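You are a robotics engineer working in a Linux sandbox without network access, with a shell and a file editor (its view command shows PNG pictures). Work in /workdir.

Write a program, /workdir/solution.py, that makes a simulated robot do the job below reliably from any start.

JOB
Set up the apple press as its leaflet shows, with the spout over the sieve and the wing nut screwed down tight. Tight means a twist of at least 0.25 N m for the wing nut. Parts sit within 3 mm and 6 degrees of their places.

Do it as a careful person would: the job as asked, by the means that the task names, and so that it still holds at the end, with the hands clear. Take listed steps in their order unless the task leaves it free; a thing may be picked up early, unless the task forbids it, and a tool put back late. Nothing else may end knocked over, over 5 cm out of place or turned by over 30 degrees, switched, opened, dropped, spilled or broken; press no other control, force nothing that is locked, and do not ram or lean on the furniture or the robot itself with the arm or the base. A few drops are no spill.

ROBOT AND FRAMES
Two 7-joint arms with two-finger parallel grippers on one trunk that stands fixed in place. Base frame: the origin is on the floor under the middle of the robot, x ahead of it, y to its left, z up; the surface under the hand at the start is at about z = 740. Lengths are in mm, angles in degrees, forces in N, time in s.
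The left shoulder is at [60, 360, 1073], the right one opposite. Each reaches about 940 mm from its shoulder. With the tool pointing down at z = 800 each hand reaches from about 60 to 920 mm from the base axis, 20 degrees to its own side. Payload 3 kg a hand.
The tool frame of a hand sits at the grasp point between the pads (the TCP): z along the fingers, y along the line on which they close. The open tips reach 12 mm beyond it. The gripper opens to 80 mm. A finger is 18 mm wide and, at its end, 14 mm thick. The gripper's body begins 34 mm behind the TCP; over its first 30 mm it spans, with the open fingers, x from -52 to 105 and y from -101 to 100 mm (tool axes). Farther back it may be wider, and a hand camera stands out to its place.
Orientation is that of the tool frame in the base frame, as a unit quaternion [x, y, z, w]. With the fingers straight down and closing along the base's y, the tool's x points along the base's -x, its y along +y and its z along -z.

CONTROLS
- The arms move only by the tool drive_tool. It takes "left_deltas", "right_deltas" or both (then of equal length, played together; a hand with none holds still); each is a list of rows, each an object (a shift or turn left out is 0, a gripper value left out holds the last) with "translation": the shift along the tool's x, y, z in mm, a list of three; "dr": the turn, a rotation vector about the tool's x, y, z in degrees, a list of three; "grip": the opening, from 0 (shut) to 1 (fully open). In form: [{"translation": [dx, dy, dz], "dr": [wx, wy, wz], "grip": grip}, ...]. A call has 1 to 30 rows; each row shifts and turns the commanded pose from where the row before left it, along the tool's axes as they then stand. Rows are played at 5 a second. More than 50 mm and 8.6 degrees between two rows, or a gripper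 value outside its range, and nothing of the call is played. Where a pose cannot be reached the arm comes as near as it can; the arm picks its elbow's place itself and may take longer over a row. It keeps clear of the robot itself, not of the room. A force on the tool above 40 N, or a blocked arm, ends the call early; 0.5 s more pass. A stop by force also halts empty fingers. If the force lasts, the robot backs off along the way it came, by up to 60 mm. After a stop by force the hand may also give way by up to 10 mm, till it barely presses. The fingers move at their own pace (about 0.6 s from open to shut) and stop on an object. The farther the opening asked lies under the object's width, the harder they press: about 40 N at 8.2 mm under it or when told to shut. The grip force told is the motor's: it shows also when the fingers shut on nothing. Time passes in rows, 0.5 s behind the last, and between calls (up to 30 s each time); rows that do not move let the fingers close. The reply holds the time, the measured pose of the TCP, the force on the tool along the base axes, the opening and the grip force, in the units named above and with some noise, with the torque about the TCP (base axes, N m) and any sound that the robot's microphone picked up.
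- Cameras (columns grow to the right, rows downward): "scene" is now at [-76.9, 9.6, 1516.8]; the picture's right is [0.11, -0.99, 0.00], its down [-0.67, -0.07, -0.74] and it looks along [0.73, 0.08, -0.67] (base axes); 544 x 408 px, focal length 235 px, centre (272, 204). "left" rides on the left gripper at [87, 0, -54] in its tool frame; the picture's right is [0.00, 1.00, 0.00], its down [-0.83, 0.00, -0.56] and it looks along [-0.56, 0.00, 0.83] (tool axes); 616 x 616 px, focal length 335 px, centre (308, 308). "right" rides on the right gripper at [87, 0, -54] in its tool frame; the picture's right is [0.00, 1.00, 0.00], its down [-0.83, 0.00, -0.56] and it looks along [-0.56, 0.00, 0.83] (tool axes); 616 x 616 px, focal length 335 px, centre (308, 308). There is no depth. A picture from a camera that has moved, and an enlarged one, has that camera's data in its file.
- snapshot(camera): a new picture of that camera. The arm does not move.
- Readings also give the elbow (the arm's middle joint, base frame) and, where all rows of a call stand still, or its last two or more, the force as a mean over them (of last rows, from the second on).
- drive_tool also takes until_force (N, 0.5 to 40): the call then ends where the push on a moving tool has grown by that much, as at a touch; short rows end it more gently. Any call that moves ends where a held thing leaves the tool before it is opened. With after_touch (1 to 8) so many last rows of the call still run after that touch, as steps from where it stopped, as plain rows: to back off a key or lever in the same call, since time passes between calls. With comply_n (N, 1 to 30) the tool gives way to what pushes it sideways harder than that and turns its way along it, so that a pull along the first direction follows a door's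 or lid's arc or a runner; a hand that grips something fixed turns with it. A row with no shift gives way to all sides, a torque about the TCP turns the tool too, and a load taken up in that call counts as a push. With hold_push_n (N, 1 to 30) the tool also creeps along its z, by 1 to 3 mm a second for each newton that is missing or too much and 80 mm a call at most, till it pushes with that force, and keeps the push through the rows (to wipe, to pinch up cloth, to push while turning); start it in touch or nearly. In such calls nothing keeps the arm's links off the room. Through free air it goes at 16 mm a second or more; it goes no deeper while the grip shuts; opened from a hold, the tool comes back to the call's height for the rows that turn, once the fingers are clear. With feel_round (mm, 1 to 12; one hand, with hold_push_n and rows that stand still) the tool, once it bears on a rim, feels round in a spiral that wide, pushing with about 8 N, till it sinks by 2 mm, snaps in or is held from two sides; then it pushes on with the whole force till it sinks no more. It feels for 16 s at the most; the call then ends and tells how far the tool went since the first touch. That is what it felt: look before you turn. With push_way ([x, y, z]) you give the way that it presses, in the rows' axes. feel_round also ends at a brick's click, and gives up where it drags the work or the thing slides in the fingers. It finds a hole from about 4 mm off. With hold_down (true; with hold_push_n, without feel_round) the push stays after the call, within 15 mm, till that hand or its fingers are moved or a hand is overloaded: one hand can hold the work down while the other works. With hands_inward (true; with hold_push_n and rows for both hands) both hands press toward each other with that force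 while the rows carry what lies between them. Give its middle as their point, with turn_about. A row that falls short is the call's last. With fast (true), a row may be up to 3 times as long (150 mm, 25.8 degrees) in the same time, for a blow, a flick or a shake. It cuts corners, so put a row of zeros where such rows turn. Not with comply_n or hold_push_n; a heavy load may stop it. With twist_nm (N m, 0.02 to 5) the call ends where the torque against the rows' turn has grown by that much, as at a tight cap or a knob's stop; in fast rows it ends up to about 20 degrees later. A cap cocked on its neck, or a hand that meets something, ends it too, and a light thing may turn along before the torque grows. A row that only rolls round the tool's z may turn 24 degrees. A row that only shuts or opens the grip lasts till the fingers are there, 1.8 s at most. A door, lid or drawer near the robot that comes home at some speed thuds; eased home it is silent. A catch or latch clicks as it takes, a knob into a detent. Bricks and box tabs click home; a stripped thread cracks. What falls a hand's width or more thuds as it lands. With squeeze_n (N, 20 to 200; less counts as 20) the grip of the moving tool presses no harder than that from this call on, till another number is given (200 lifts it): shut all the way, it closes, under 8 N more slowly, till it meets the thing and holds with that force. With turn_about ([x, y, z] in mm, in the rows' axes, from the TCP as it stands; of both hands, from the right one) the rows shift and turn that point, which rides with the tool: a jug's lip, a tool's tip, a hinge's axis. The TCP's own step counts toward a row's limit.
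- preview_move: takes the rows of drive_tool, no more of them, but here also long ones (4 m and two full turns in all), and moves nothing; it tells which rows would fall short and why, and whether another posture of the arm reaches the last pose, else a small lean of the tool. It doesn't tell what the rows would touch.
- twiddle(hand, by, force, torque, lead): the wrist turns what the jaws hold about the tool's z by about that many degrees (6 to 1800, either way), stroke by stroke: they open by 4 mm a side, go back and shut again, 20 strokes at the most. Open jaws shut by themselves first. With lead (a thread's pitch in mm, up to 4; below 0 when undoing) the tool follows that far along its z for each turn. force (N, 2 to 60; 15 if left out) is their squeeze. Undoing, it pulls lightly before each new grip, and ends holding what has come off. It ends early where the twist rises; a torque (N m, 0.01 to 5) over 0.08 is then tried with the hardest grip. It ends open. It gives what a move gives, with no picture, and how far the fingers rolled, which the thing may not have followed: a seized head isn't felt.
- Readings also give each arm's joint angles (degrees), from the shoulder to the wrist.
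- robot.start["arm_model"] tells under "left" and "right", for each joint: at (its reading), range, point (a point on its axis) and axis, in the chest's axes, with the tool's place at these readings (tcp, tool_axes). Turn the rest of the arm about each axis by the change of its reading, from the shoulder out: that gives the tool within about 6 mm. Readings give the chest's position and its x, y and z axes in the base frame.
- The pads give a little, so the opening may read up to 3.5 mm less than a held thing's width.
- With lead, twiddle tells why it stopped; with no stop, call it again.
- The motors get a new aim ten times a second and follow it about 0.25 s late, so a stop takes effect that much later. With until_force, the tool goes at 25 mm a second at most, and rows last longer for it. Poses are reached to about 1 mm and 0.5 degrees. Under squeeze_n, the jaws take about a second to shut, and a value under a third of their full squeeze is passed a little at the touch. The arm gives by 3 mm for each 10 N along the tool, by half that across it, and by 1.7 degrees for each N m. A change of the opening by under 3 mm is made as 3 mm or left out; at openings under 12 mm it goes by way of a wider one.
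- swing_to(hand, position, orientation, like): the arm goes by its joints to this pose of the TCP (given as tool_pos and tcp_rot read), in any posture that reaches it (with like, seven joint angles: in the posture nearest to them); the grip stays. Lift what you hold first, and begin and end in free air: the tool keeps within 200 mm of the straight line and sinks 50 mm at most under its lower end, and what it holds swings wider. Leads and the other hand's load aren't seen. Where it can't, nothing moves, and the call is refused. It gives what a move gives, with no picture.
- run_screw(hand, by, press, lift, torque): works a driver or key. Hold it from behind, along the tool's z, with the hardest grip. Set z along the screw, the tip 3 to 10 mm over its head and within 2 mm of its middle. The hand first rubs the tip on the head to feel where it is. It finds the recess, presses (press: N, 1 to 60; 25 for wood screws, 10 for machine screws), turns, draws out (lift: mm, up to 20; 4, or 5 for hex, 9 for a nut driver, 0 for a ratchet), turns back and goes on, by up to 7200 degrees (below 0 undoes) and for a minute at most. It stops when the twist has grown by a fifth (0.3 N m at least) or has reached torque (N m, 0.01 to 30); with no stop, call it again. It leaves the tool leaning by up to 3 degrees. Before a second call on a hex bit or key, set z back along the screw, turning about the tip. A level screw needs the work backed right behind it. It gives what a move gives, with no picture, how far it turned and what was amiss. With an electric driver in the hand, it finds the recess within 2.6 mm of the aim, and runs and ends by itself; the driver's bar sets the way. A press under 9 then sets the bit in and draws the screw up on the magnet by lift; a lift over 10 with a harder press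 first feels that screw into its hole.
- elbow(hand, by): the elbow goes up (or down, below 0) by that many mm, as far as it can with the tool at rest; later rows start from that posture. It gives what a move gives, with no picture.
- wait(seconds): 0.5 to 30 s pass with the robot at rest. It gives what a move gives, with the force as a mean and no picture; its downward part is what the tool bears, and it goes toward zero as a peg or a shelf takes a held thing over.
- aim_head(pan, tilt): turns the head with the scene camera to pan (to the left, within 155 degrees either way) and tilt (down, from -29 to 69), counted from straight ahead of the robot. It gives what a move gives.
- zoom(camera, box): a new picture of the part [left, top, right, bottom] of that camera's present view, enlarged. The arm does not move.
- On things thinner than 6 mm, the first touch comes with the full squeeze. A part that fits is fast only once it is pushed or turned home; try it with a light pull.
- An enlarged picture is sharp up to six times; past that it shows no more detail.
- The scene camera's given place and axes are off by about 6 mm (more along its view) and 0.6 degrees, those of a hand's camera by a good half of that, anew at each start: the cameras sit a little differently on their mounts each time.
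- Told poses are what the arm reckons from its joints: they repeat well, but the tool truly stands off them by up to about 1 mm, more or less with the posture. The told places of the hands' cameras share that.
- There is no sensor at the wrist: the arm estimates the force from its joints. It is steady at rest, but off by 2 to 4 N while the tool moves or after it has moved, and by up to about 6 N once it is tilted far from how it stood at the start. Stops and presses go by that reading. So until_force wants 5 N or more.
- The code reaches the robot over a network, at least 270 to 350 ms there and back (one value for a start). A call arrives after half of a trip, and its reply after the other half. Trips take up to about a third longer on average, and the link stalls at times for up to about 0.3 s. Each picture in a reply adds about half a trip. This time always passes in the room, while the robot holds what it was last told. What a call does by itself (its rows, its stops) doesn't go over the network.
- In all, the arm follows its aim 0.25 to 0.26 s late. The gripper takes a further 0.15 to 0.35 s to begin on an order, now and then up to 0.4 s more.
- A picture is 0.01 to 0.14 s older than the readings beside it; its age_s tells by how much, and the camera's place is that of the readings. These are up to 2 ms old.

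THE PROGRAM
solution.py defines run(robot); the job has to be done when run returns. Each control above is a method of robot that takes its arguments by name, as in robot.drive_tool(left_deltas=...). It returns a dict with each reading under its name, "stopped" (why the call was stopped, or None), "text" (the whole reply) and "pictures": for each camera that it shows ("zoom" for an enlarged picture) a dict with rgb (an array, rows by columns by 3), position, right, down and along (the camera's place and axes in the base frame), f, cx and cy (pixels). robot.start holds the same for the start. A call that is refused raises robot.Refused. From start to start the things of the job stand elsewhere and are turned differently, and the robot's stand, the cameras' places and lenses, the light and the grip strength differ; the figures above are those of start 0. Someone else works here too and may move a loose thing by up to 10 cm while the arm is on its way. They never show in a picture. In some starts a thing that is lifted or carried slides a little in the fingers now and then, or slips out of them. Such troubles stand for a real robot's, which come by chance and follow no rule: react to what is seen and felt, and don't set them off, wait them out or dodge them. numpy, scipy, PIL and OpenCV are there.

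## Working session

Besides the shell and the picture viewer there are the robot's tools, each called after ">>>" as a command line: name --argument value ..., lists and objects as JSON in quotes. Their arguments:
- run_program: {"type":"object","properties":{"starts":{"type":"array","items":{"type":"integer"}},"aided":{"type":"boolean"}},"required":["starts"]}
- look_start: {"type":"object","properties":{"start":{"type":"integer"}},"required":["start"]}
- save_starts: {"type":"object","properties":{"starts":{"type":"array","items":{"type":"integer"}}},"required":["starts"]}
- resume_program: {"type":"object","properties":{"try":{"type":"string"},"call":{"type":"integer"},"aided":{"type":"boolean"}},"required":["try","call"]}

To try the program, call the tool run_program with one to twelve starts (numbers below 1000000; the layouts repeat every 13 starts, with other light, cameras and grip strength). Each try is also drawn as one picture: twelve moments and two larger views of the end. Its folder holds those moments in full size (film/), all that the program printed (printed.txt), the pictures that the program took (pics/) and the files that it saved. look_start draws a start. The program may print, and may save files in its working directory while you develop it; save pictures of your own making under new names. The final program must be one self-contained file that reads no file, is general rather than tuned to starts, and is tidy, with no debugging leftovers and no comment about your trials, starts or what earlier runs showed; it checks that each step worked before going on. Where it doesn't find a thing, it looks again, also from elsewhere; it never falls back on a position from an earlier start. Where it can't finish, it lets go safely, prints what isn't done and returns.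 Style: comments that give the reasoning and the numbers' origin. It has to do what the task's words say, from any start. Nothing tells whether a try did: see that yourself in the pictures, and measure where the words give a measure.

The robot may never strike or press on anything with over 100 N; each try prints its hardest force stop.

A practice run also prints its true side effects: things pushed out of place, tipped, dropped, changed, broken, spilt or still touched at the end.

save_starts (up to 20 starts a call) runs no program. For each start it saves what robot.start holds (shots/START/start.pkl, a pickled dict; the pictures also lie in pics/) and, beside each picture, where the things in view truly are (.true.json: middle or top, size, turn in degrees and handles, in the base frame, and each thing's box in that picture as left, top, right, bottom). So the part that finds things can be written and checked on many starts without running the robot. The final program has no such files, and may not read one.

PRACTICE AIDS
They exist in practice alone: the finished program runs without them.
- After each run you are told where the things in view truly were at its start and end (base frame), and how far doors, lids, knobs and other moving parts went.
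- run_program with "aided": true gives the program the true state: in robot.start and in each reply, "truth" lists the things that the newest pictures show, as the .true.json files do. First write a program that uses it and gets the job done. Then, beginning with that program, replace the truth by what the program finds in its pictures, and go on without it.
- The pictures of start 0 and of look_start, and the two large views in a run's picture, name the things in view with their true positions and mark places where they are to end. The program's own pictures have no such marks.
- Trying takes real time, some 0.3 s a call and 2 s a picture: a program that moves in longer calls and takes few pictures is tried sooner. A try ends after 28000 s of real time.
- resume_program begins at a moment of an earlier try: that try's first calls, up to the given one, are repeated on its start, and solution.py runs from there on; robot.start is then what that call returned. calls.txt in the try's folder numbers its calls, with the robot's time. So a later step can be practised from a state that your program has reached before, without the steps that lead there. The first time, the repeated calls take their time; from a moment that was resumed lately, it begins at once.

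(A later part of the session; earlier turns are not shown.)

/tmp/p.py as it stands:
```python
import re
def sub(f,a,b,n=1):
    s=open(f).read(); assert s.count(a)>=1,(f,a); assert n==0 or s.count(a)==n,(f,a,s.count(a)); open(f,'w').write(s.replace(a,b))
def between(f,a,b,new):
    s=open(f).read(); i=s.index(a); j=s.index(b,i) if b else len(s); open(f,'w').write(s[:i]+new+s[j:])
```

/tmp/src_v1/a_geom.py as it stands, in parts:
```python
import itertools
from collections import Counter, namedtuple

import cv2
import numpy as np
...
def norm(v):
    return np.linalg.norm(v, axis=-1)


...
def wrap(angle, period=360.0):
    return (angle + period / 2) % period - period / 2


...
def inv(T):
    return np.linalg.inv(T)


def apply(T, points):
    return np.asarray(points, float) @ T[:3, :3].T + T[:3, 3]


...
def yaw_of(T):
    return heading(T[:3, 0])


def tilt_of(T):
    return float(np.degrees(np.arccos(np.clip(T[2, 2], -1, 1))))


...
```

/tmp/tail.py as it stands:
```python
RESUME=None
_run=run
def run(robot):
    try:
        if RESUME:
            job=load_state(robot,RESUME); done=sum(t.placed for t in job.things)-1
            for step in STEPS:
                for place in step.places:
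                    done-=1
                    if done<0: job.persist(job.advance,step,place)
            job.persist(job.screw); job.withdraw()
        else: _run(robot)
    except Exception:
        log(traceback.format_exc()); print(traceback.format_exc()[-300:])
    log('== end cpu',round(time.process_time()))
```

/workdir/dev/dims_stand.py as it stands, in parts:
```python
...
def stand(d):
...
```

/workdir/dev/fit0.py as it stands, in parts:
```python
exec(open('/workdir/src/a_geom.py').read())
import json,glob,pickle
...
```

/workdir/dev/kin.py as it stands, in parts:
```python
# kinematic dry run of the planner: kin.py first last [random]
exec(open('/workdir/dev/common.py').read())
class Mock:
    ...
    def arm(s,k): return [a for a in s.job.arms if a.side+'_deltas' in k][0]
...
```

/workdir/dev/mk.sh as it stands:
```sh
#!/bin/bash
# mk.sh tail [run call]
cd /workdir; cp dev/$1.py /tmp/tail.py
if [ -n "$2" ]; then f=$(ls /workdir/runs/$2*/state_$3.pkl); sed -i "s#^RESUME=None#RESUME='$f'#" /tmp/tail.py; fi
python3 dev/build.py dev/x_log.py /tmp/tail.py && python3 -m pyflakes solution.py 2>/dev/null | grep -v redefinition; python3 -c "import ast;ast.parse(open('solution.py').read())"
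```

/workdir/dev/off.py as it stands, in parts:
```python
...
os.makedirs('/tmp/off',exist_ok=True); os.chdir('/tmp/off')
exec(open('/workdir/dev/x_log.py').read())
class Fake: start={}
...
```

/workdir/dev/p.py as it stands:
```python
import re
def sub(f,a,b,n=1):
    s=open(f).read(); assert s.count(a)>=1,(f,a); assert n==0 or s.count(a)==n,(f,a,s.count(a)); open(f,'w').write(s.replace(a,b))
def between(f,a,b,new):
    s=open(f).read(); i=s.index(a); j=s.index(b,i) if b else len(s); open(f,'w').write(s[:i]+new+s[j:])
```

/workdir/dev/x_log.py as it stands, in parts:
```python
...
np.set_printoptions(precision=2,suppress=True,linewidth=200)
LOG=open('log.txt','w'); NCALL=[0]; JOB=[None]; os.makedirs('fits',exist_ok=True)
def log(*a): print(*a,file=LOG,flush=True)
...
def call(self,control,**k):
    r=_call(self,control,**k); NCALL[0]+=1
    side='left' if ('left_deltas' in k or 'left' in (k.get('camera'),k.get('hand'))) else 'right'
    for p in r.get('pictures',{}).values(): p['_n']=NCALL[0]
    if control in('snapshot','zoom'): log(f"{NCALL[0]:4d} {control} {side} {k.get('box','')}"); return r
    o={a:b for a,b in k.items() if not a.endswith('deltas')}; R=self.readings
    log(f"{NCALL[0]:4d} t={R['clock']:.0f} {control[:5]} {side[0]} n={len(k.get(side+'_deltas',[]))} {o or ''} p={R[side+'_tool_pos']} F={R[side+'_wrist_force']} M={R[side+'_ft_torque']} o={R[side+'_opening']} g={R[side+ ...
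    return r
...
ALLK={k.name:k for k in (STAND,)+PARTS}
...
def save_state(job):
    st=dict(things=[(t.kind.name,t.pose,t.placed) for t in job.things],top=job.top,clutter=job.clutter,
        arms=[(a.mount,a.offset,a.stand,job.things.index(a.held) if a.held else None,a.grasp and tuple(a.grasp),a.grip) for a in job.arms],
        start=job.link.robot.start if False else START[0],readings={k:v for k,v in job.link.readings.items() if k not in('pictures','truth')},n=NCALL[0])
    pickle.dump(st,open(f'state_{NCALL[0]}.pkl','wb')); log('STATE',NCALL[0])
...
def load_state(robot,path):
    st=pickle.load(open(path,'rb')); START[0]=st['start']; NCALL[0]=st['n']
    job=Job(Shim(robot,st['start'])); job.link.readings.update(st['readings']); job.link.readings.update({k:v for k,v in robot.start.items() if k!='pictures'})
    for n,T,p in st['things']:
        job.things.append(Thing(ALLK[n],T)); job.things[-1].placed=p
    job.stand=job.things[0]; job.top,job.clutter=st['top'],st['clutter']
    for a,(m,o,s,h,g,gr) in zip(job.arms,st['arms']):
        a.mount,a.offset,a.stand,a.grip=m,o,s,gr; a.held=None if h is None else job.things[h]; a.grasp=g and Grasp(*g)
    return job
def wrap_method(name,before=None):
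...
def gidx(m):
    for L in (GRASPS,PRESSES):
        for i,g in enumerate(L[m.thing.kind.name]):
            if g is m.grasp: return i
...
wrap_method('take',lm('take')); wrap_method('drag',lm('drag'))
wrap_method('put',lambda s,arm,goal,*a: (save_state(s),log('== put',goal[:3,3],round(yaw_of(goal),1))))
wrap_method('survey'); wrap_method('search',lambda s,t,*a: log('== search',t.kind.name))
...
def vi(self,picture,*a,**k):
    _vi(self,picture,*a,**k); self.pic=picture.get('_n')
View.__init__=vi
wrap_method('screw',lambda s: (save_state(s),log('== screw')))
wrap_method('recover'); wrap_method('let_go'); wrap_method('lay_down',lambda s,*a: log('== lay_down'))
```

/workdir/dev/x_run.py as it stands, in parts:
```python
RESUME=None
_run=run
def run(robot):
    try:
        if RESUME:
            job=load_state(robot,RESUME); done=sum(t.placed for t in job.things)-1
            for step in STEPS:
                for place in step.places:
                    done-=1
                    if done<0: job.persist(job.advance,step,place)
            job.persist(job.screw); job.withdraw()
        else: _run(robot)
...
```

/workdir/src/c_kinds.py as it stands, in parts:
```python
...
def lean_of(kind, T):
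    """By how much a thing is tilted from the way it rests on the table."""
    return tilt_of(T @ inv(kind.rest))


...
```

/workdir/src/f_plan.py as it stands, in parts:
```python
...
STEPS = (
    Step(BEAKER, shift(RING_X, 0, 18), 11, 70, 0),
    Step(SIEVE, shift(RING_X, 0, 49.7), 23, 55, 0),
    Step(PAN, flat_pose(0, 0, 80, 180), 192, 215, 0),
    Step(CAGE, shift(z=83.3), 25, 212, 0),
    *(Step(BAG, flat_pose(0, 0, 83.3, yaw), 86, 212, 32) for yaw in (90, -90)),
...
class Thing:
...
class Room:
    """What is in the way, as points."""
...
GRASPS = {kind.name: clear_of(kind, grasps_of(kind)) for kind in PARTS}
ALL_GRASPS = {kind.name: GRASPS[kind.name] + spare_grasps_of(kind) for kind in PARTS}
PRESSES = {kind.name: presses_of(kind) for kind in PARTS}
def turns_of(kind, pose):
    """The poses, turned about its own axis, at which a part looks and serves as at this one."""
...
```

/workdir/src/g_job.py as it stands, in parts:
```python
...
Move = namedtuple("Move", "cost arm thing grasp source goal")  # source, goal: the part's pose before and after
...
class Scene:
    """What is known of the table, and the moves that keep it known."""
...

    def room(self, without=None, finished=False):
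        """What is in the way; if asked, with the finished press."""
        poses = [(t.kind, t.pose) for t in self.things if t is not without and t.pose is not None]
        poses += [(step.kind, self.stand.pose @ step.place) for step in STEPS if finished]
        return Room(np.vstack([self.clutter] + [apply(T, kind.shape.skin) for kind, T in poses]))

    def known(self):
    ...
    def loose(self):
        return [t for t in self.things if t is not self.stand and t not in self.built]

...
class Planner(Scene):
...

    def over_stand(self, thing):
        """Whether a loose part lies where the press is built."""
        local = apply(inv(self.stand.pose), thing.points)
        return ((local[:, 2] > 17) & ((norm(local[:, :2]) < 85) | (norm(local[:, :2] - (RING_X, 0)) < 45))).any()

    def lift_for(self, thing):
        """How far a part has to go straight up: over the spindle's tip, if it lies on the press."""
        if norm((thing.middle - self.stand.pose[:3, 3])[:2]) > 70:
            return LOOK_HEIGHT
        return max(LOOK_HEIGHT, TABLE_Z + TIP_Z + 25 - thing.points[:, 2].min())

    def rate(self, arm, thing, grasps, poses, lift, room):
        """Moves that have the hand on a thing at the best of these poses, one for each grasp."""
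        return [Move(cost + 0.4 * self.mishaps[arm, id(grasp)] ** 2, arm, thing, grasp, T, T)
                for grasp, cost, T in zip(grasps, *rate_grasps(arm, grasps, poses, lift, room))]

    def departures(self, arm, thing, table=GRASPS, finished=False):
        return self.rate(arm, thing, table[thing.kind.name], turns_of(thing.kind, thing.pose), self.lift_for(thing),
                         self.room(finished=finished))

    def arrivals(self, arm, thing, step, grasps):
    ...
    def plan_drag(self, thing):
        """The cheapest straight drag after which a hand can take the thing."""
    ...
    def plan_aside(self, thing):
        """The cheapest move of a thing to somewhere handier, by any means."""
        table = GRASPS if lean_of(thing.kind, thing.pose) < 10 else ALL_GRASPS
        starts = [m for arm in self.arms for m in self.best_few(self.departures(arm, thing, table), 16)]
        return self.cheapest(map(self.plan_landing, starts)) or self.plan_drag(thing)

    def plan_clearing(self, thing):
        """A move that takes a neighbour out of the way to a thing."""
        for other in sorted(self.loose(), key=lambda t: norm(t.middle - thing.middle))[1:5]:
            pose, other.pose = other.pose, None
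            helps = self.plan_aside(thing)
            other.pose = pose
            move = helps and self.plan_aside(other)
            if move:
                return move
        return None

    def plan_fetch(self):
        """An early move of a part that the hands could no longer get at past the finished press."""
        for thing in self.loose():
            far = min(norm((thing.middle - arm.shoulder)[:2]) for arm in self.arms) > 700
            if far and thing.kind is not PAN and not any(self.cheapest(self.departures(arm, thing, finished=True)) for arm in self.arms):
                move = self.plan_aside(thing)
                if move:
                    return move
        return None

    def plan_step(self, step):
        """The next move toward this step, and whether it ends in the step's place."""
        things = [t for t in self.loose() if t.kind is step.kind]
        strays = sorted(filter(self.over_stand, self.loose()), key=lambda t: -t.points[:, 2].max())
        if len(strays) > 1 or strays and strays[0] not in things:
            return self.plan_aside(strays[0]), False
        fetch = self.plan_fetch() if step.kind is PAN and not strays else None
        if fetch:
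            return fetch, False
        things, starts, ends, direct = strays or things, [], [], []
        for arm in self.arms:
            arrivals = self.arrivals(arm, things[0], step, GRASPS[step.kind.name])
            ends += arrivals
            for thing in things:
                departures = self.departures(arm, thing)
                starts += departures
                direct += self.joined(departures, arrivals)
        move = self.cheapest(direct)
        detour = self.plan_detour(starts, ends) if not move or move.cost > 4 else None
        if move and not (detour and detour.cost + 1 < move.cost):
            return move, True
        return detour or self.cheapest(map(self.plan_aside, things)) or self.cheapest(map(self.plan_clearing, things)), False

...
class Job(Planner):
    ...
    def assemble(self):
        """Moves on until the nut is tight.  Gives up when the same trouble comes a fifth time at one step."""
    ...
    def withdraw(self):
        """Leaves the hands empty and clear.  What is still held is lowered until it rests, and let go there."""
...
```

```bash
cd /workdir; cat > /tmp/e.py <<'E'
import sys; sys.path.insert(0,'/workdir/dev')
from p import *
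G='/workdir/src/g_job.py'
sub('/workdir/src/a_geom.py','import itertools\nfrom collections import Counter, namedtuple\n','import itertools\nfrom collections import Counter, namedtuple\nfrom contextlib import contextmanager\n')
sub(G,'''    def room(self, without=None, finished=False):
        """What is in the way; if asked, with the finished press."""
        poses = [(t.kind, t.pose) for t in self.things if t is not without and t.pose is not None]
        poses += [(step.kind, self.stand.pose @ step.place) for step in STEPS if finished]
        return Room(np.vstack([self.clutter] + [apply(T, kind.shape.skin) for kind, T in poses]))
''','''    def press(self):
        """The parts of the finished press."""
        return [Thing(step.kind, self.stand.pose @ step.place) for step in STEPS]

    def room(self, without=None, finished=False):
        """What is in the way; if asked, with the finished press."""
        things = self.things + (self.press() if finished else [])
        return Room(np.vstack([self.clutter] + [t.points for t in things if t is not without and t.pose is not None]))
''')
sub(G,'''    def over_stand(self, thing):''','''    @contextmanager
    def supposing(self, things):
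        """Lets plans be made as if only these things were there."""
        real, self.things = self.things, things
        try:
            yield
        finally:
            self.things = real

    def over_stand(self, thing):''')
sub(G,'''    def departures(self, arm, thing, table=GRASPS, finished=False):
        return self.rate(arm, thing, table[thing.kind.name], turns_of(thing.kind, thing.pose), self.lift_for(thing),
                         self.room(finished=finished))
''','''    def departures(self, arm, thing, table=GRASPS):
        return self.rate(arm, thing, table[thing.kind.name], turns_of(thing.kind, thing.pose), self.lift_for(thing), self.room())
''')
between(G,'    def plan_clearing','    def plan_step','''    def plan_clearing(self, thing):
        """A move that takes a neighbour out of the way to a thing."""
        for other in sorted(self.loose(), key=lambda t: norm(t.middle - thing.middle))[1:5]:
            with self.supposing([t for t in self.things if t is not other]):
                helps = self.plan_aside(thing)
            move = helps and self.plan_aside(other)
            if move:
                return move
        return None

    def plan_fetch(self):
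        """An early move of a part that the hands could hardly get at past the press when its turn has come."""
        for thing in self.loose():
            last = max(k for k, step in enumerate(STEPS) if step.kind is thing.kind)
            with self.supposing([self.stand, thing] + self.press()[:last]):
                later = min(m.cost + m.grasp.cost for arm in self.arms for m in self.departures(arm, thing))
                stuck = np.isinf(later) and not self.plan_drag(thing)
            move = self.plan_aside(thing) if later > 4 else None
            if move and (stuck or move.cost < later - 1):
                return move
            move = stuck and self.plan_clearing(thing)
            if move:
                return move
        return None

''')
X='/workdir/dev/x_log.py'
sub(X,"things=[(t.kind.name,t.pose,t.placed) for t in job.things]","things=[(t.kind.name,t.pose) for t in job.things],built=[job.things.index(t) for t in job.built],move=job.move and (job.arms.index(job.move.arm),job.things.index(job.move.thing))")
sub(X,"""    for n,T,p in st['things']:
        job.things.append(Thing(ALLK[n],T)); job.things[-1].placed=p
""","""    job.things=[Thing(ALLK[n],T) for n,T in st['things']]; job.built=[job.things[k] for k in st['built']]
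    if st['move']: job.move=Move(0,job.arms[st['move'][0]],job.things[st['move'][1]],None,None,None)
""")
sub(X,"for L in (GRASPS,PRESSES):","for L in (ALL_GRASPS,PRESSES):")
sub(X,"wrap_method('recover'); wrap_method('let_go'); ","wrap_method('recover',lambda s: (save_state(s),log('== recover'))); wrap_method('inspect',lambda s: log('== inspect')); ")
sub(X,"wrap_method('put',lambda s,arm,goal,*a: (save_state(s),log('== put',goal[:3,3],round(yaw_of(goal),1))))","wrap_method('put',lambda s,arm,goal,*a: log('== put',goal[:3,3],round(yaw_of(goal),1)))")
sub(X,"    for p in r.get('pictures',{}).values(): p['_n']=NCALL[0]\n","    for p in r.get('pictures',{}).values(): p['_n']=NCALL[0]\n    if r.get('truth') and control in('snapshot','zoom'): TRUTH[0]=r['truth']; pickle.dump(r['truth'],open(f'fits/{NCALL[0]:04d}_truth.pkl','wb'))\n")
sub(X,"JOB=[None];","JOB=[None]; TRUTH=[None];")
open(X,'a').write('''
_inp=Job.in_place
def in_place(arm,pose,step):
    r=_inp(arm,pose,step); miss=inv(arm.stand@step.place)@pose; m=step.kind.shape.middle
    log('!! verdict' if not r else '   verdict',step.kind.name,r,(apply(miss,m)-m).round(1),round(wrap(yaw_of(miss),step.kind.period or 1),1),round(tilt_of(miss),1)); return r
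Job.in_place=staticmethod(in_place)
_ff=find_fallen
def find_fallen(kind,views,spot,known,tilts):
    t=time.process_time(); r=_ff(kind,views,spot,known,tilts)
    log('!! fallen',kind.name,tilts[0],None if r[0] is None else (apply(r[0],kind.shape.middle),round(lean_of(kind,r[0]))),round(r[1],2),f'{time.process_time()-t:.0f}s'); return r
_fa=Scene.find_at
def find_at(self,thing,spot,views):
    pickle.dump(dict(kind=thing.kind.name,last=thing.pose,spot=spot,known=[(t.kind.name,t.pose) for t in self.things if t is not thing and t.pose is not None],truth=TRUTH[0],
        views=[(np.clip(v.raw,0,255),v.pose,v.f,v.centre,np.packbits(v.free)) for v in views]),open(f'find_{NCALL[0]}.pkl','wb'))
    r=_fa(self,thing,spot,views); log('!! find_at',thing.kind.name,r,thing.pose is not None and (thing.middle,round(lean_of(thing.kind,thing.pose)))); return r
Scene.find_at=find_at
''')
sub(X,"self.pic=picture.get('_n')","self.pic=picture.get('_n'); self.raw=picture['rgb']")
open('/workdir/dev/x_run.py','w').write('''RESUME=None
_run=run
def run(robot):
    try:
        if RESUME:
            job=load_state(robot,RESUME); job.assemble(); job.withdraw()
        else: _run(robot)
    except Exception:
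        log(traceback.format_exc()); print(traceback.format_exc()[-300:])
    log('== end cpu',round(time.process_time()))
''')
E
python3 /tmp/e.py;  export OMP_NUM_THREADS=1; (timeout 560 python3 dev/kin.py 0 6 > /tmp/k0.txt 2>&1 &) ; timeout 560 python3 dev/kin.py 6 13 > /tmp/k1.txt 2>&1; sleep 5; cat /tmp/k0.txt /tmp/k1.txt
```

```text
0 L0 ok 87s rows 1248 aside-cage@2:r0.9/0.5(13s) drag-block@2:r3.9/0.5(7s) drag-block@2:r21.7/0.5(11s) drag-block@2:r2.8/0.5(10s) aside-pan@2:l0.8/0.0 aside-board@7:r2.2/0.5 
1 L1 ok 41s rows 961 {'7 the left hand has no free way.': 1}
2 L3 ok 39s rows 913 aside-bag@5:l4.3/3.2 
3 L10 ok 39s rows 1009 aside-pan@2:l0.8/0.1 aside-bag@5:l5.1/3.2 
4 L12 ok 44s rows 954 aside-pan@2:l3.4/0.1 
5 L2 ok 38s rows 897 
6 L7 ok 45s rows 1072 drag-block@2:l4.9/0.5(10s) aside-block@11:l3.5/0.1 
7 L9 ok 37s rows 994 aside-board@7:r1.2/0.2 
8 L11 ok 33s rows 974 aside-bag@5:l1.9/0.3 
9 L5 ok 44s rows 957 aside-board@7:r2.1/0.5 aside-nut@13:l2.2/0.2 
10 L4 ok 44s rows 939 drag-block@11:r2.2/1.0 
11 L6 ok 45s rows 908 drag-block@2:l21.1/0.8(8s) drag-block@2:l2.3/0.3(9s) 
12 L8 ok 36s rows 1011 aside-pan@2:l3.4/2.0 
```

```bash
cd /workdir; bash dev/mk.sh x_run; export OMP_NUM_THREADS=1; rm -rf /tmp/snap; mkdir /tmp/snap; (nohup nice python3 dev/kin.py 100 140 random > /tmp/k2.txt 2>&1 &)
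```

```text
(no output)
```

>>> run_program --starts '[3,10,0]' --aided true

```text
start 3: the program ran to its end; ended at 1168 s after 480 calls; force stops 0; side effects: none; picture: runs/022_start3/film.png
truly, at the start (base frame, mm): press stand middle [625.0, 120.0, 873.0], turned 90.0 degrees; juice beaker middle [536.0, 307.0, 765.0], turned 79.0 degrees; juice sieve middle [540.0, 445.0, 753.0], turned -80.0 degrees; drip pan middle [698.0, 354.0, 751.0], turned -97.0 degrees; slatted cage middle [783.0, -52.0, 780.0], turned -93.0 degrees; apple pulp bag middle [736.0, 544.0, 776.0], turned -94.0 degrees; half-moon board middle [659.0, -282.0, 756.0], turned 3.0 degrees; apple pulp bag middle [923.0, 422.0, 776.0], turned -98.0 degrees; half-moon board middle [836.0, 156.0, 756.0], turned 29.0 degrees; pressing block middle [684.0, -194.0, 750.0], turned 54.0 degrees; pressing block middle [674.0, -86.0, 750.0], turned -113.0 degrees; pressing block middle [853.0, -183.0, 750.0], turned -44.0 degrees; pressing block middle [758.0, -363.0, 750.0], turned 8.0 degrees; pressure plate middle [577.0, -182.0, 750.0], turned -132.0 degrees; wing nut middle [646.0, 560.0, 755.0], turned 150.0 degrees
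truly, at the end (base frame, mm): press stand middle [625.0, 120.0, 873.0], turned 90.0 degrees; juice beaker middle [697.0, 120.0, 783.0], turned 110.0 degrees; juice sieve middle [697.0, 120.0, 803.0], turned -79.0 degrees; drip pan middle [606.0, 119.0, 831.0], turned 90.0 degrees; slatted cage middle [595.0, 120.0, 863.0], turned -36.0 degrees; half-moon board middle [624.0, 118.0, 911.0], turned -92.0 degrees; half-moon board middle [566.0, 118.0, 911.0], turned 90.0 degrees; pressing block middle [595.0, 95.0, 937.0], turned -179.0 degrees; pressing block middle [618.0, 119.0, 957.0], turned -89.0 degrees; pressing block middle [594.0, 141.0, 937.0], turned 1.0 degrees; pressing block middle [572.0, 118.0, 957.0], turned 91.0 degrees; pressure plate middle [595.0, 119.0, 977.0], turned -102.0 degrees; wing nut middle [595.0, 120.0, 1007.0], turned 166.0 degrees
Looking again: a drip pan does not seem to be in its place.
Looking again: the fingers did not close on a block as they should.
Looking again: a block does not seem to be in its place.
Looking again: a block does not seem to be in its place.
Looking again: the left hand fell short.
The press is set up and the nut is tight.

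start 10: the program ran to its end; ended at 947 s after 403 calls; force stops 0; side effects: none; picture: runs/022_start10/film.png
truly, at the start (base frame, mm): press stand middle [577.0, 53.0, 873.0], turned -86.0 degrees; juice beaker middle [505.0, 498.0, 765.0], turned 88.0 degrees; juice sieve middle [542.0, 291.0, 753.0], turned -93.0 degrees; drip pan middle [785.0, 258.0, 751.0], turned -94.0 degrees; slatted cage middle [791.0, -158.0, 780.0], turned 42.0 degrees; apple pulp bag middle [619.0, 197.0, 776.0], turned -177.0 degrees; half-moon board middle [671.0, -472.0, 756.0], turned -176.0 degrees; apple pulp bag middle [754.0, 433.0, 776.0], turned 110.0 degrees; half-moon board middle [775.0, -357.0, 756.0], turned 101.0 degrees; pressing block middle [493.0, -146.0, 750.0], turned -85.0 degrees; pressing block middle [454.0, -254.0, 750.0], turned -81.0 degrees; pressing block middle [587.0, -174.0, 750.0], turned 134.0 degrees; pressing block middle [609.0, -285.0, 750.0], turned 115.0 degrees; pressure plate middle [511.0, -379.0, 750.0], turned 161.0 degrees; wing nut middle [583.0, 457.0, 755.0], turned 90.0 degrees; press leaflet middle [1007.0, -11.0, 873.0], turned -91.0 degrees
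truly, at the end (base frame, mm): press stand middle [577.0, 53.0, 873.0], turned -86.0 degrees; juice beaker middle [504.0, 48.0, 783.0], turned -43.0 degrees; juice sieve middle [503.0, 48.0, 803.0], turned -74.0 degrees; drip pan middle [595.0, 55.0, 831.0], turned -86.0 degrees; slatted cage middle [608.0, 55.0, 863.0], turned -158.0 degrees; apple pulp bag middle [634.0, 57.0, 859.0], turned -85.0 degrees; half-moon board middle [636.0, 56.0, 911.0], turned -86.0 degrees; apple pulp bag middle [580.0, 54.0, 859.0], turned 94.0 degrees; half-moon board middle [579.0, 53.0, 911.0], turned 94.0 degrees; pressing block middle [605.0, 78.0, 937.0], turned 3.0 degrees; pressing block middle [630.0, 57.0, 957.0], turned -87.0 degrees; pressing block middle [584.0, 54.0, 957.0], turned 93.0 degrees; pressing block middle [608.0, 33.0, 937.0], turned 4.0 degrees; pressure plate middle [606.0, 55.0, 977.0], turned -136.0 degrees; wing nut middle [607.0, 55.0, 1007.0], turned -91.0 degrees
Looking again: the fingers met something on their way to a block.
The press is set up and the nut is tight.

start 0: the program ran to its end; ended at 1491 s after 568 calls; force stops 0; side effects: none; picture: runs/022_start0/film.png
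truly, at the start (base frame, mm): press stand middle [657.0, 27.0, 873.0], turned -89.0 degrees; juice beaker middle [592.0, 168.0, 765.0], turned -175.0 degrees; juice sieve middle [576.0, 280.0, 753.0], turned -87.0 degrees; drip pan middle [747.0, 256.0, 751.0], turned 79.0 degrees; slatted cage middle [761.0, -158.0, 780.0], turned -16.0 degrees; apple pulp bag middle [638.0, 513.0, 776.0], turned -144.0 degrees; half-moon board middle [703.0, -326.0, 756.0], turned -89.0 degrees; apple pulp bag middle [833.0, 457.0, 776.0], turned -78.0 degrees; half-moon board middle [902.0, -286.0, 756.0], turned 115.0 degrees; pressing block middle [506.0, -28.0, 750.0], turned 89.0 degrees; pressing block middle [853.0, -28.0, 750.0], turned -32.0 degrees; pressing block middle [581.0, -236.0, 750.0], turned -11.0 degrees; pressing block middle [921.0, -165.0, 750.0], turned 107.0 degrees; pressure plate middle [615.0, -357.0, 750.0], turned 101.0 degrees; wing nut middle [520.0, 455.0, 755.0], turned 87.0 degrees
truly, at the end (base frame, mm): press stand middle [657.0, 27.0, 873.0], turned -89.0 degrees; juice beaker middle [584.0, 25.0, 783.0], turned 141.0 degrees; juice sieve middle [585.0, 26.0, 803.0], turned -70.0 degrees; drip pan middle [675.0, 27.0, 831.0], turned -89.0 degrees; slatted cage middle [688.0, 27.0, 863.0], turned 145.0 degrees; apple pulp bag middle [660.0, 27.0, 859.0], turned 92.0 degrees; half-moon board middle [660.0, 27.0, 911.0], turned 92.0 degrees; half-moon board middle [715.0, 27.0, 911.0], turned -88.0 degrees; pressing block middle [688.0, 4.0, 937.0], turned 2.0 degrees; pressing block middle [664.0, 28.0, 957.0], turned 92.0 degrees; pressing block middle [686.0, 51.0, 937.0], turned -179.0 degrees; pressing block middle [710.0, 29.0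, 957.0], turned 90.0 degrees; pressure plate middle [687.0, 27.0, 977.0], turned 133.0 degrees; wing nut middle [687.0, 27.0, 1007.0], turned 124.0 degrees
Looking again: a block does not seem to be in its place.
The press is set up and the nut is tight.
```

```bash
cd /workdir; python3 dev/lg.py 022_start3 0 9999 0 | cut -c1-200; cat /tmp/k2.txt
```

```text
# 022_start3
calib [ 2.67 -0.69 -5.44 0.01 0.23 0.16] [594.8 119.56 739.91] -179.61009359206793 0.9317563571850975
calib [ 2.08 -0.51 0.11 -0.16 -0.32 -0.03] [593.73 119.38 739.99] -179.72051720090846 0.8783004834510971
 44 fit pan share=0.13 d=[ 1.07 -3.3 -0. 0. 0. -1.45] at=[587.18 536.87 740. ] yaw=-106.5 tilt=0.0
 44 fit bag share=0.09 d=[ 0.8 -0.43 -0. 0. 0. 0.88] at=[466.1 663.91 740. ] yaw=-81.6 tilt=0.0
44 == take beaker left g5 cost=0.3 from [534.58 306.03 740.05] yaw 165 to [696.53 119.88 757.99] yaw -165 cpu=14
51 == put [696.53 119.88 757.99] -164.7
 verdict beaker True [-0.3 0. -0.7] -0.3 0.4
60 == take sieve left g4 cost=0.2 from [538.78 444.81 740.04] yaw 180 to [696.53 119.88 789.69] yaw -180 cpu=16
67 == put [696.53 119.88 789.69] -179.7
 verdict sieve True [ 0.1 0. -0.1] 0.0 0.3
76 == take drip pan left g1 cost=1.0 from [708.38 351.28 739.91] yaw 173 to [593.73 119.38 819.99] yaw 0 cpu=22
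 78 fit pan share=0.54 d=[ 0.56 0.21 -0.04 -0. -0. -0.18] at=[707.45 351.48 739.88] yaw=172.4 tilt=0.0
83 == put [593.73 119.38 819.99] 0.3
93 !! verdict drip pan False [-1.4 -0.8 -2.1] -0.3 0.7
93 TROUBLE advance a drip pan does not seem to be in its place
93 == recover
93 == search drip pan
102 !! fallen drip pan 0 (array([604.07,118.92,829.65]),1) 0.67 42s
102 !! fallen drip pan 45.0 (array([604.13,118.9 ,829.84]),178) 0.66 27s
102 !! find_at drip pan True (array([604.11,118.9 ,829.85]),1)
 verdict drip pan True [-0.4 -0.5 -1.4] -0.3 0.6
102 == take cage left g2 cost=1.6 from [782.18 -52.53 740.05] yaw 141 to [593.73 119.38 823.29] yaw -162 cpu=100
109 == put [593.73 119.38 823.29] -161.7
 verdict cage True [0.8 0. 0.6] 0.2 0.1
118 == take pulp bag left g39 cost=0.8 from [708.74 544.6 740.01] yaw -94 to [593.73 119.38 855.29] yaw -90 cpu=102
125 == put [593.73 119.38 823.29] -89.7
 verdict pulp bag True [-0.1 -0.1 0.5] -0.0 0.4
134 == take pulp bag left g60 cost=4.3 from [894.53 423.65 739.99] yaw -98 to [686.48 372. 740. ] yaw 90 cpu=103
141 == lay_down
147 == take pulp bag left g19 cost=0.8 from [684.81 371.49 740.01] yaw 90 to [593.73 119.38 855.29] yaw 90 cpu=105
154 == put [593.73 119.38 823.29] 90.3
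 verdict pulp bag True [-0.3 -0.1 0.9] -0.6 0.4
163 == take half-moon board right g28 cost=1.3 from [ 660.12 -309.92 739.97] yaw 3 to [594.8 119.56 895.11] yaw -90 cpu=108
171 == put [594.8 119.56 895.11] -89.6
 verdict half-moon board True [ 1.3 0.9 -0.3] -2.3 1.3
180 == take half-moon board left g55 cost=3.0 from [847.61 130.83 739.97] yaw 29 to [593.73 119.38 895.19] yaw 90 cpu=112
188 == put [593.73 119.38 895.19] 90.3
 verdict half-moon board True [-0.4 0.8 -0.7] -0.0 0.4
198 == take block right g11 cost=0.5 from [ 683.94 -194.34 740.02] yaw -126 to [594.96 96.56 927.11] yaw 0 cpu=117
206 == put [594.96 96.56 927.11] 0.4
 verdict block True [0. 1.8 0.1] 0.2 0.2
215 == take block right g11 cost=0.9 from [ 852.43 -183.13 739.97] yaw -44 to [594.65 142.56 927.11] yaw 0 cpu=120
222 == put [594.65 142.56 927.11] 0.4
 verdict block True [1. 0.6 0.2] 0.8 0.4
231 == take block right g28 cost=0.5 from [ 757.23 -363.51 740.02] yaw -172 to [571.8 119.4 947.11] yaw -90 cpu=122
238 TROUBLE take the fingers did not close on a block as they should
238 == recover
238 == search block
246 !! fallen block 0 (array([ 800.95,-428.17,750.09]),0) 0.94 3s
246 !! find_at block True (array([ 800.95,-428.17,750.09]),0)
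246 !! verdict block False [ 549.1 225.4 -207. ] -79.2 0.2
246 == take block right g22 cost=0.5 from [ 800.93 -428.2 740.09] yaw -169 to [571.8 119.4 947.11] yaw -90 cpu=127
253 == put [571.8 119.4 947.11] -89.6
 255 fit block share=0.48 d=[ 1.85 -0.38 -1.16 0.02 0.4 0.1 ] at=[ 572.58 118.09 1036.41] yaw=-90.0 tilt=0.3
 255 fit block share=0.19 d=[-2.55 -0.02 -3.33 0.01 0.34 -0.05] at=[ 572.23 120.77 1023.39] yaw=-89.8 tilt=15.2
 257 fit block share=0.27 d=[ 0.42 0.03 -0.29 0.01 0.13 -0.3 ] at=[571.92 118.31 955.08] yaw=-89.2 tilt=0.4
262 !! verdict block False [-2.7 -1.5 0.2] 3.0 0.2
262 TROUBLE advance a block does not seem to be in its place
262 == recover
262 == search block
272 !! find_at block True (array([569.75,121.81,956.81]),1)
272 !! verdict block False [-2.5 -1. -0.4] 3.1 0.8
272 == inspect
 verdict drip pan True [-0.5 -0.7 -1.2] -0.6 1.0
 verdict cage True [ 0.2 0.3 -0. ] 0.0 0.2
 verdict block True [-0.4 1.8 -0.2] -0.0 0.1
 verdict block True [1. 1.1 0.1] 1.0 0.4
281 == take block left g3 cost=0.4 from [569.89 121.83 946.81] yaw 93 to [570.73 119.27 947.19] yaw 90 cpu=132
288 == put [570.73 119.27 947.19] 90.3
 verdict block True [0.8 0.3 0.7] 0.2 0.0
297 == take block right g28 cost=0.5 from [673.18 -85.78 739.99] yaw -113 to [617.8 119.71 947.11] yaw -90 cpu=134
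305 == put [617.8 119.71 947.11] -89.6
 307 fit block share=0.18 d=[ 1.26 0.04 0.27 0.1 1.83 -0.28] at=[ 617.95 118.07 1034.79] yaw=-89.3 tilt=1.7
314 !! verdict block False [ 7. -0.2 -0.3] 0.5 1.2
314 TROUBLE advance a block does not seem to be in its place
314 == recover
314 == search block
324 !! find_at block True (array([617.1 ,110.56,956.78]),2)
324 !! verdict block False [ 8.9 0.3 -0.4] 0.6 1.8
324 == inspect
 verdict drip pan True [-0.5 -0.6 -0.8] -0.4 0.7
 verdict cage True [0.1 0.1 0.3] 0.1 0.4
 verdict block True [0.9 0.5 0.3] -0.6 0.9
 verdict block True [1.3 0.2 0. ] 0.1 1.2
334 == take block left g3 cost=0.7 from [617.41 110.57 946.78] yaw 91 to [616.73 119.49 947.19] yaw 90 cpu=139
341 == put [616.73 119.49 947.19] 90.3
 verdict block True [0.4 0.5 0.7] 0.3 0.3
350 == take pressure plate right g2 cost=0.0 from [ 576.2 -181.98 740.02] yaw -120 to [594.8 119.56 967.11] yaw -90 cpu=140
359 == put [594.8 119.56 967.11] -89.6
 verdict pressure plate True [-0.5 0.4 -0.5] 0.0 1.0
368 == take wing nut left g21 cost=0.4 from [634.87 541.98 755. ] yaw -30 to [593.73 119.38 996.99] yaw 30 cpu=146
376 == put [593.73 119.38 996.99] 30.3
 verdict wing nut True [-1.4 -0.5 -0.5] -148.9 0.5
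390 == screw
391 TROUBLE screw the left hand fell short
391 == recover
391 == screw
480 == end cpu 154
100 L5 ok 49s rows 1069 drag-board@2:r3.3/0.5 drag-block@2:r0.6/0.3(8s) aside-pan@2:l1.1/0.1 
101 L4 FAIL [941. 473.] d888 r112 42s rows 454 aside-cage@2:r0.8/0.5(11s) drag-block@2:r3.7/1.0(7s) {'5 no hand can get at a pulp bag.': 4}
102 L6 ok 48s rows 1099 drag-block@2:l4.5/1.6(7s) aside-pan@2:l1.2/0.1 aside-board@7:r1.5/0.3 
103 L8 ok 42s rows 1028 aside-pan@2:l0.7/0.0 aside-board@7:r4.6/0.8 
104 L0 ok 45s rows 1229 drag-block@2:l2.6/0.3(8s) aside-pan@2:l1.1/0.1 aside-bag@5:l1.4/0.2 aside-board@7:r2.2/0.4 
105 L1 ok 32s rows 938 
106 L3 FAIL [959. 355.] d899 r121 23s rows 330 drag-board@2:l2.0/1.3(7s) {'5 no hand can get at a pulp bag.': 4}
107 L10 ok 27s rows 894 
108 L12 ok 29s rows 890 aside-pan@2:l6.1/2.2 
109 L2 ok 36s rows 926 
110 L7 ok 44s rows 995 aside-board@7:r1.6/0.5 
111 L9 ok 47s rows 1001 drag-block@2:r0.7/0.1(10s) 
112 L11 ok 36s rows 1090 aside-pan@2:l1.4/0.0 aside-bag@5:l2.9/0.7 
113 L5 ok 41s rows 985 aside-cage@2:l1.2/0.5 aside-pan@2:l1.5/0.1 
114 L4 ok 38s rows 1132 aside-block@2:r4.2/0.5(7s) aside-pan@2:l1.9/0.1 aside-board@7:r1.3/0.1 
115 L6 ok 33s rows 984 aside-bag@5:l4.7/3.2 aside-board@7:r0.7/0.0 
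116 L8 ok 45s rows 1023 drag-block@2:r0.9/0.3(7s) aside-pan@2:l1.9/0.1 
117 L0 ok 84s rows 1216 drag-block@2:l20.9/1.0(8s) aside-block@2:l1.1/0.4(11s) drag-block@2:r22.0/1.0(8s) drag-block@2:r21.4/0.8(9s) aside-bag@5:l5.1/3.2 drag-block@11:r0.7/0.1 
118 L1 ok 44s rows 977 aside-pan@2:l0.9/0.0 aside-board@7:l3.0/0.2 
119 L3 ok 42s rows 929 drag-board@2:l1.4/0.6(8s) 
120 L10 ok 32s rows 893 aside-bag@5:l4.1/3.2 
121 L12 ok 32s rows 939 drag-board@7:r4.1/0.5 
122 L2 ok 28s rows 931 aside-pan@2:l1.1/0.1 
123 L7 ok 23s rows 908 
124 L9 ok 30s rows 886 
125 L11 ok 36s rows 968 aside-pan@2:l2.4/2.0 
126 L5 ok 64s rows 976 aside-cage@2:l1.7/0.5 aside-block@2:r1.9/0.5(32s) aside-pan@2:l0.9/0.0 
127 L4 ok 25s rows 911 
128 L6 ok 49s rows 1026 drag-block@2:l2.7/0.8(10s) aside-pan@2:l1.2/0.1 
129 L8 ok 34s rows 926 aside-pan@2:l1.5/0.0 
130 L0 FAIL [934. 446.] d879 r109 23s rows 412 drag-block@2:l4.5/0.5(6s) {'5 no hand can get at a pulp bag.': 4}
131 L1 ok 39s rows 952 aside-board@7:r1.9/0.2 
```

```bash
cd /workdir; python3 dev/lg.py 022_start10 0 9999 0 | grep -v "== put" | cut -c1-170;  python3 dev/lg.py 022_start0 0 9999 0 | grep -v "== put" | cut -c1-170
```

```text
# 022_start10
calib [-4.51 -2.6 1. -0.44 0.33 0.07] [607.82 54.58 740.08] 4.131081240994459 0.8839889196675901
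calib [ 1.72 -1.66 1.17 0.26 0.12 -0.06] [606.77 54.98 740.03] 4.167543794506157 0.8691099476439792
 44 fit bag share=0.36 d=[-0.04 0.64 0. -0. -0. -0.26] at=[611.77 739.51 740. ] yaw=-24.6 tilt=0.0
44 == take beaker left g4 cost=0.1 from [505.44 498.63 740. ] yaw 180 to [504.24 47.51 758.03] yaw 49 cpu=13
 verdict beaker True [ 0.2 -0.1 -0.7] 0.5 0.2
60 == take sieve left g2 cost=0.1 from [542.59 291.41 740.03] yaw 120 to [504.24 47.51 789.73] yaw 139 cpu=15
 verdict sieve True [-0.4 0.1 -0.1] 0.0 0.2
76 == take drip pan left g3 cost=0.8 from [797.05 256.03 739.94] yaw 176 to [602.75 640. 740. ] yaw 180 cpu=20
 82 fit pan share=0.35 d=[-0.76 2.33 0.74 -0.28 -0.11 -1.35] at=[778.11 261.57 722.78] yaw=178.1 tilt=17.9
83 == lay_down
89 == take drip pan left g1 cost=0.4 from [603.02 640.14 739.98] yaw 180 to [606.77 54.98 820.03] yaw -176 cpu=24
 verdict drip pan True [ 0.1 -0.9 -1.6] 0.2 0.4
105 == take cage right g2 cost=1.5 from [ 791.79 -158.88 739.99] yaw 78 to [607.82 54.58 823.38] yaw -122 cpu=27
 verdict cage True [0.3 0. 0.5] 0.1 0.3
122 == take pulp bag left g19 cost=0.8 from [779.53 441.92 740.01] yaw 110 to [606.77 54.98 855.33] yaw 94 cpu=30
 verdict pulp bag True [ 0.4 -0.5 0.3] -0.3 0.2
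139 == take pulp bag left g57 cost=5.0 from [618.11 224.08 740. ] yaw -177 to [669.24 269.07 740. ] yaw 30 cpu=32
146 == lay_down
152 == take pulp bag left g39 cost=0.8 from [668.23 269.96 740.01] yaw 31 to [606.77 54.98 855.33] yaw -86 cpu=34
 verdict pulp bag True [0. 0.6 0.6] 0.5 0.4
168 == take half-moon board right g39 cost=0.6 from [ 802.92 -352.63 739.96] yaw 100 to [607.82 54.58 895.28] yaw 94 cpu=36
 verdict half-moon board True [-0.1 -0.2 -0.3] -0.2 1.2
185 == take half-moon board right g29 cost=1.1 from [ 670.32 -445.35 739.95] yaw -176 to [607.82 54.58 895.28] yaw -86 cpu=38
 194 fit board share=0.54 d=[ 4.44 0.86 -1.82 0.23 1.52 -3.57] at=[ 615.46 45. 1024.44] yaw=-82.6 tilt=19.3
 verdict half-moon board True [1.7 1.1 0.7] -0.5 1.5
205 == take block left g11 cost=0.6 from [ 493.8 -146.86 739.97] yaw 95 to [605.1 77.92 927.23] yaw -176 cpu=42
 verdict block True [-0.3 -0. 0.5] 0.0 0.6
222 == take block right g11 cost=0.7 from [ 588.11 -174.97 739.91] yaw 134 to [609.47 31.64 927.28] yaw 4 cpu=45
226 TROUBLE take the fingers met something on their way to a block
226 == recover
226 == search block
234 !! fallen block 0 (array([ 631.01,-209.69,750.19]),3) 0.9 2s
234 !! find_at block True (array([ 631.01,-209.69,750.19]),3)
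234 !! verdict block False [ 4.1 -242.3 -187.1] -49.9 3.0
234 == take block right g10 cost=0.8 from [ 609.4 -285.66 740. ] yaw -65 to [609.47 31.64 927.28] yaw -176 cpu=51
 verdict block True [-0.1 0.1 0.2] 0.2 1.0
250 == take block left g28 cost=0.5 from [ 454.4 -254.66 739.97] yaw 100 to [629.71 56.65 947.23] yaw 94 cpu=53
 verdict block True [-0.1 -0.9 0.3] 0.1 0.6
267 == take block left g28 cost=0.8 from [ 631.32 -209.27 740.21] yaw 134 to [583.83 53.31 947.23] yaw 94 cpu=55
 verdict block True [-0.2 -0.4 0.5] -0.2 0.5
283 == take pressure plate right g3 cost=0.1 from [ 511.73 -379.13 739.96] yaw -165 to [607.82 54.58 967.28] yaw -101 cpu=56
 verdict pressure plate True [-0.5 0. -0.9] 0.0 1.2
300 == take wing nut left g16 cost=0.4 from [563.27 457.41 755.03] yaw -90 to [606.77 54.98 997.03] yaw 154 cpu=60
 verdict wing nut True [-0.1 -1.7 -0.5] 151.3 0.9
319 == screw
403 == end cpu 66
# 022_start0
calib [ 0.77 2.93 1.54 0.03 -0.13 0.13] [687.03 27.8 739.9 ] 1.3452615510391202 0.9003839369098268
calib [ 2.04 1.71 0.23 0.43 0.17 -0.27] [687.2 26.9 739.99] 1.2797407313164215 0.890299543741321
 44 fit pan share=0.17 d=[-0.34 -0.68 0. 0. -0. -0.28] at=[475.47 454.39 740. ] yaw=-177.3 tilt=0.0
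 44 fit pan share=0.17 d=[-0.51 -0.7 -0. 0. -0. -0.42] at=[475.3 454.18 740. ] yaw=-177.4 tilt=0.0
 44 fit bag share=0.07 d=[-0.16 0.28 0. -0. -0. -0.79] at=[594.91 731.06 740. ] yaw=-90.2 tilt=0.0
44 == search drip pan
71 !! fallen drip pan 0 (array([745.93,255.35,749.6 ]),0) 0.75 47s
71 !! find_at drip pan True (array([745.93,255.35,749.6 ]),0)
71 == take beaker right g3 cost=0.1 from [591.89 167.83 740.09] yaw -90 to [584.26 25.39 757.9 ] yaw -134 cpu=61
 verdict beaker True [-0.1 -0.4 -0. ] -0.1 0.1
89 == take sieve left g2 cost=0.1 from [576.55 279.63 740.04] yaw 120 to [584.43 24.61 789.69] yaw 136 cpu=62
 verdict sieve True [0.7 0.9 0.2] -0.0 0.1
106 == take cage right g2 cost=0.9 from [ 760.86 -156.97 739.93] yaw -142 to [ 560. -500. 740.] yaw -90 cpu=76
114 == lay_down
120 == drag block right g471 cost=2.7 from [ 921.12 -163.98 740.02] yaw 107 to [ 774.86 -197.27 740.02] yaw 107 cpu=82
127 == drag block right g119 cost=4.8 from [852.02 -28.03 740.05] yaw 147 to [ 872.21 -176.67 740.05] yaw 147 cpu=90
135 == take drip pan left g43 cost=2.6 from [735.35 257.47 738.39] yaw -11 to [645.25 292. 740. ] yaw 0 cpu=96
143 == lay_down
 149 fit pan share=0.55 d=[-0.1 0.24 -0.01 -0. -0. -0.23] at=[645.15 290.74 739.99] yaw=-0.2 tilt=0.0
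149 == search drip pan
158 !! fallen drip pan 0 (array([655.86,290.74,749.82]),0) 0.74 34s
158 !! fallen drip pan 45.0 (array([655.86,290.8 ,750.88]),180) 0.78 31s
158 !! find_at drip pan True (array([655.86,290.8 ,750.88]),180)
158 == take drip pan left g87 cost=8.9 from [645.06 290.81 762.08] yaw -0 to [578.09 659.42 812.23] yaw 150 cpu=166
165 == lay_down
 172 fit pan share=0.00 d=[ 0. 0. 0. -0. -0. -0.] at=[584.88 648.93 812.23] yaw=159.0 tilt=69.7
172 == search drip pan
181 !! fallen drip pan 0 (array([512.19,694.33,751.55]),0) 0.49 36s
181 !! fallen drip pan 45.0 (array([512. ,693.97,752.75]),180) 0.6 32s
181 !! find_at drip pan True (array([512. ,693.97,752.75]),180)
181 == take drip pan left g87 cost=8.5 from [521.66 689.33 764.03] yaw 154 to [577. 233.75 812.43] yaw -116 cpu=242
188 == lay_down
 194 fit pan share=0.34 d=[ 0.35 0.04 0. -0. 0. -1.12] at=[577.63 226.67 812.43] yaw=-135.0 tilt=70.2
194 == search drip pan
203 !! fallen drip pan 0 (array([558.67,196.59,749.38]),0) 0.78 46s
203 !! find_at drip pan True (array([558.67,196.59,749.38]),0)
203 == take drip pan left g22 cost=2.6 from [563.41 206.26 738.15] yaw -116 to [645.25 292. 740. ] yaw 0 cpu=300
210 == lay_down
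216 == take drip pan left g1 cost=0.5 from [642.32 292.06 739.96] yaw 0 to [687.2 26.9 819.99] yaw -179 cpu=306
 verdict drip pan True [ 0.3 -0. -1.7] -0.0 0.4
232 == take cage right g0 cost=1.4 from [ 561.84 -500.54 739.97] yaw 88 to [687.03 27.8 823.2 ] yaw -161 cpu=309
 verdict cage True [ 0.1 -0.1 0.1] 0.2 0.2
249 == take pulp bag left g4 cost=1.0 from [622. 533.8 740. ] yaw -144 to [687.2 26.9 855.29] yaw 91 cpu=311
 verdict pulp bag True [-0.4 0.2 0.7] 0.2 0.3
266 == take pulp bag left g8 cost=1.5 from [806.37 450.34 739.96] yaw -78 to [687.2 26.9 855.29] yaw -89 cpu=314
 verdict pulp bag True [-0.8 0.6 -0. ] -2.0 0.8
282 == take half-moon board right g5 cost=1.2 from [ 675.15 -325.36 739.95] yaw -89 to [687.03 27.8 895.1 ] yaw 91 cpu=316
 verdict half-moon board True [ 0.4 -0.3 -0.3] 0.5 2.6
299 == take half-moon board right g42 cost=2.2 from [ 926.52 -273.29 739.96] yaw 115 to [582.97 240. 740. ] yaw 90 cpu=319
306 == lay_down
312 == take half-moon board left g4 cost=1.4 from [582.22 239.38 740.01] yaw 90 to [687.2 26.9 895.19] yaw -89 cpu=322
 verdict half-moon board True [ 0.2 -0.2 0.4] -0.0 1.6
330 == take block right g11 cost=0.5 from [ 581.18 -235.29 740.01] yaw 169 to [686.49 50.8 927.1 ] yaw 1 cpu=325
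 verdict block True [-1. 0.6 0.5] -0.2 0.5
347 == take block left g11 cost=0.6 from [505.35 -27.89 739.96] yaw 89 to [687.71 3.91 927.19] yaw 1 cpu=328
 verdict block True [ 0.1 -0.7 0.4] 0.0 0.4
364 == take block right g28 cost=0.5 from [ 775.84 -197.24 740.02] yaw -72 to [710.02 28.34 947.1 ] yaw -89 cpu=329
381 !! verdict block False [-4.9 0.5 0.3] 0.4 0.4
381 TROUBLE advance a block does not seem to be in its place
381 == recover
381 == search block
391 !! find_at block True (array([710.17,22.25,956.92]),2)
391 !! verdict block False [-5.2 0.1 -0.3] 0.4 2.0
391 == inspect
 verdict sieve True [0.5 1.1 1.2] -0.0 0.2
 verdict drip pan True [ 0.5 0.1 -1. ] 0.1 0.9
 verdict cage True [ 0.3 -0.1 -0.1] -0.0 0.2
 verdict half-moon board True [ 0.4 0.1 -0.5] 0.5 1.6
 verdict block True [-0.5 0.7 0.2] 0.3 0.9
 verdict block True [ 0.4 -0.6 -0.3] 0.1 0.4
400 == take block left g21 cost=0.7 from [710.53 22.28 946.92] yaw 92 to [710.19 27.42 947.19] yaw 91 cpu=334
 verdict block True [1.1 0.2 0.5] -1.4 0.4
416 == take block right g12 cost=2.1 from [ 874.84 -174.43 740.04] yaw -32 to [664.04 27.26 947.1 ] yaw 91 cpu=336
 verdict block True [0.9 0. 0.1] 0.0 0.2
434 == take pressure plate right g2 cost=0.0 from [ 614.79 -356.64 740. ] yaw -135 to [687.03 27.8 967.1 ] yaw -104 cpu=338
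 verdict pressure plate True [-0.3 0.4 -0.4] 0.0 0.9
450 == take wing nut left g21 cost=0.5 from [500.08 456.43 755.02] yaw -94 to [687.2 26.9 996.99] yaw -14 cpu=342
 verdict wing nut True [ 0.4 -0.3 -0.1] -14.6 0.4
484 == screw
568 == end cpu 349
```

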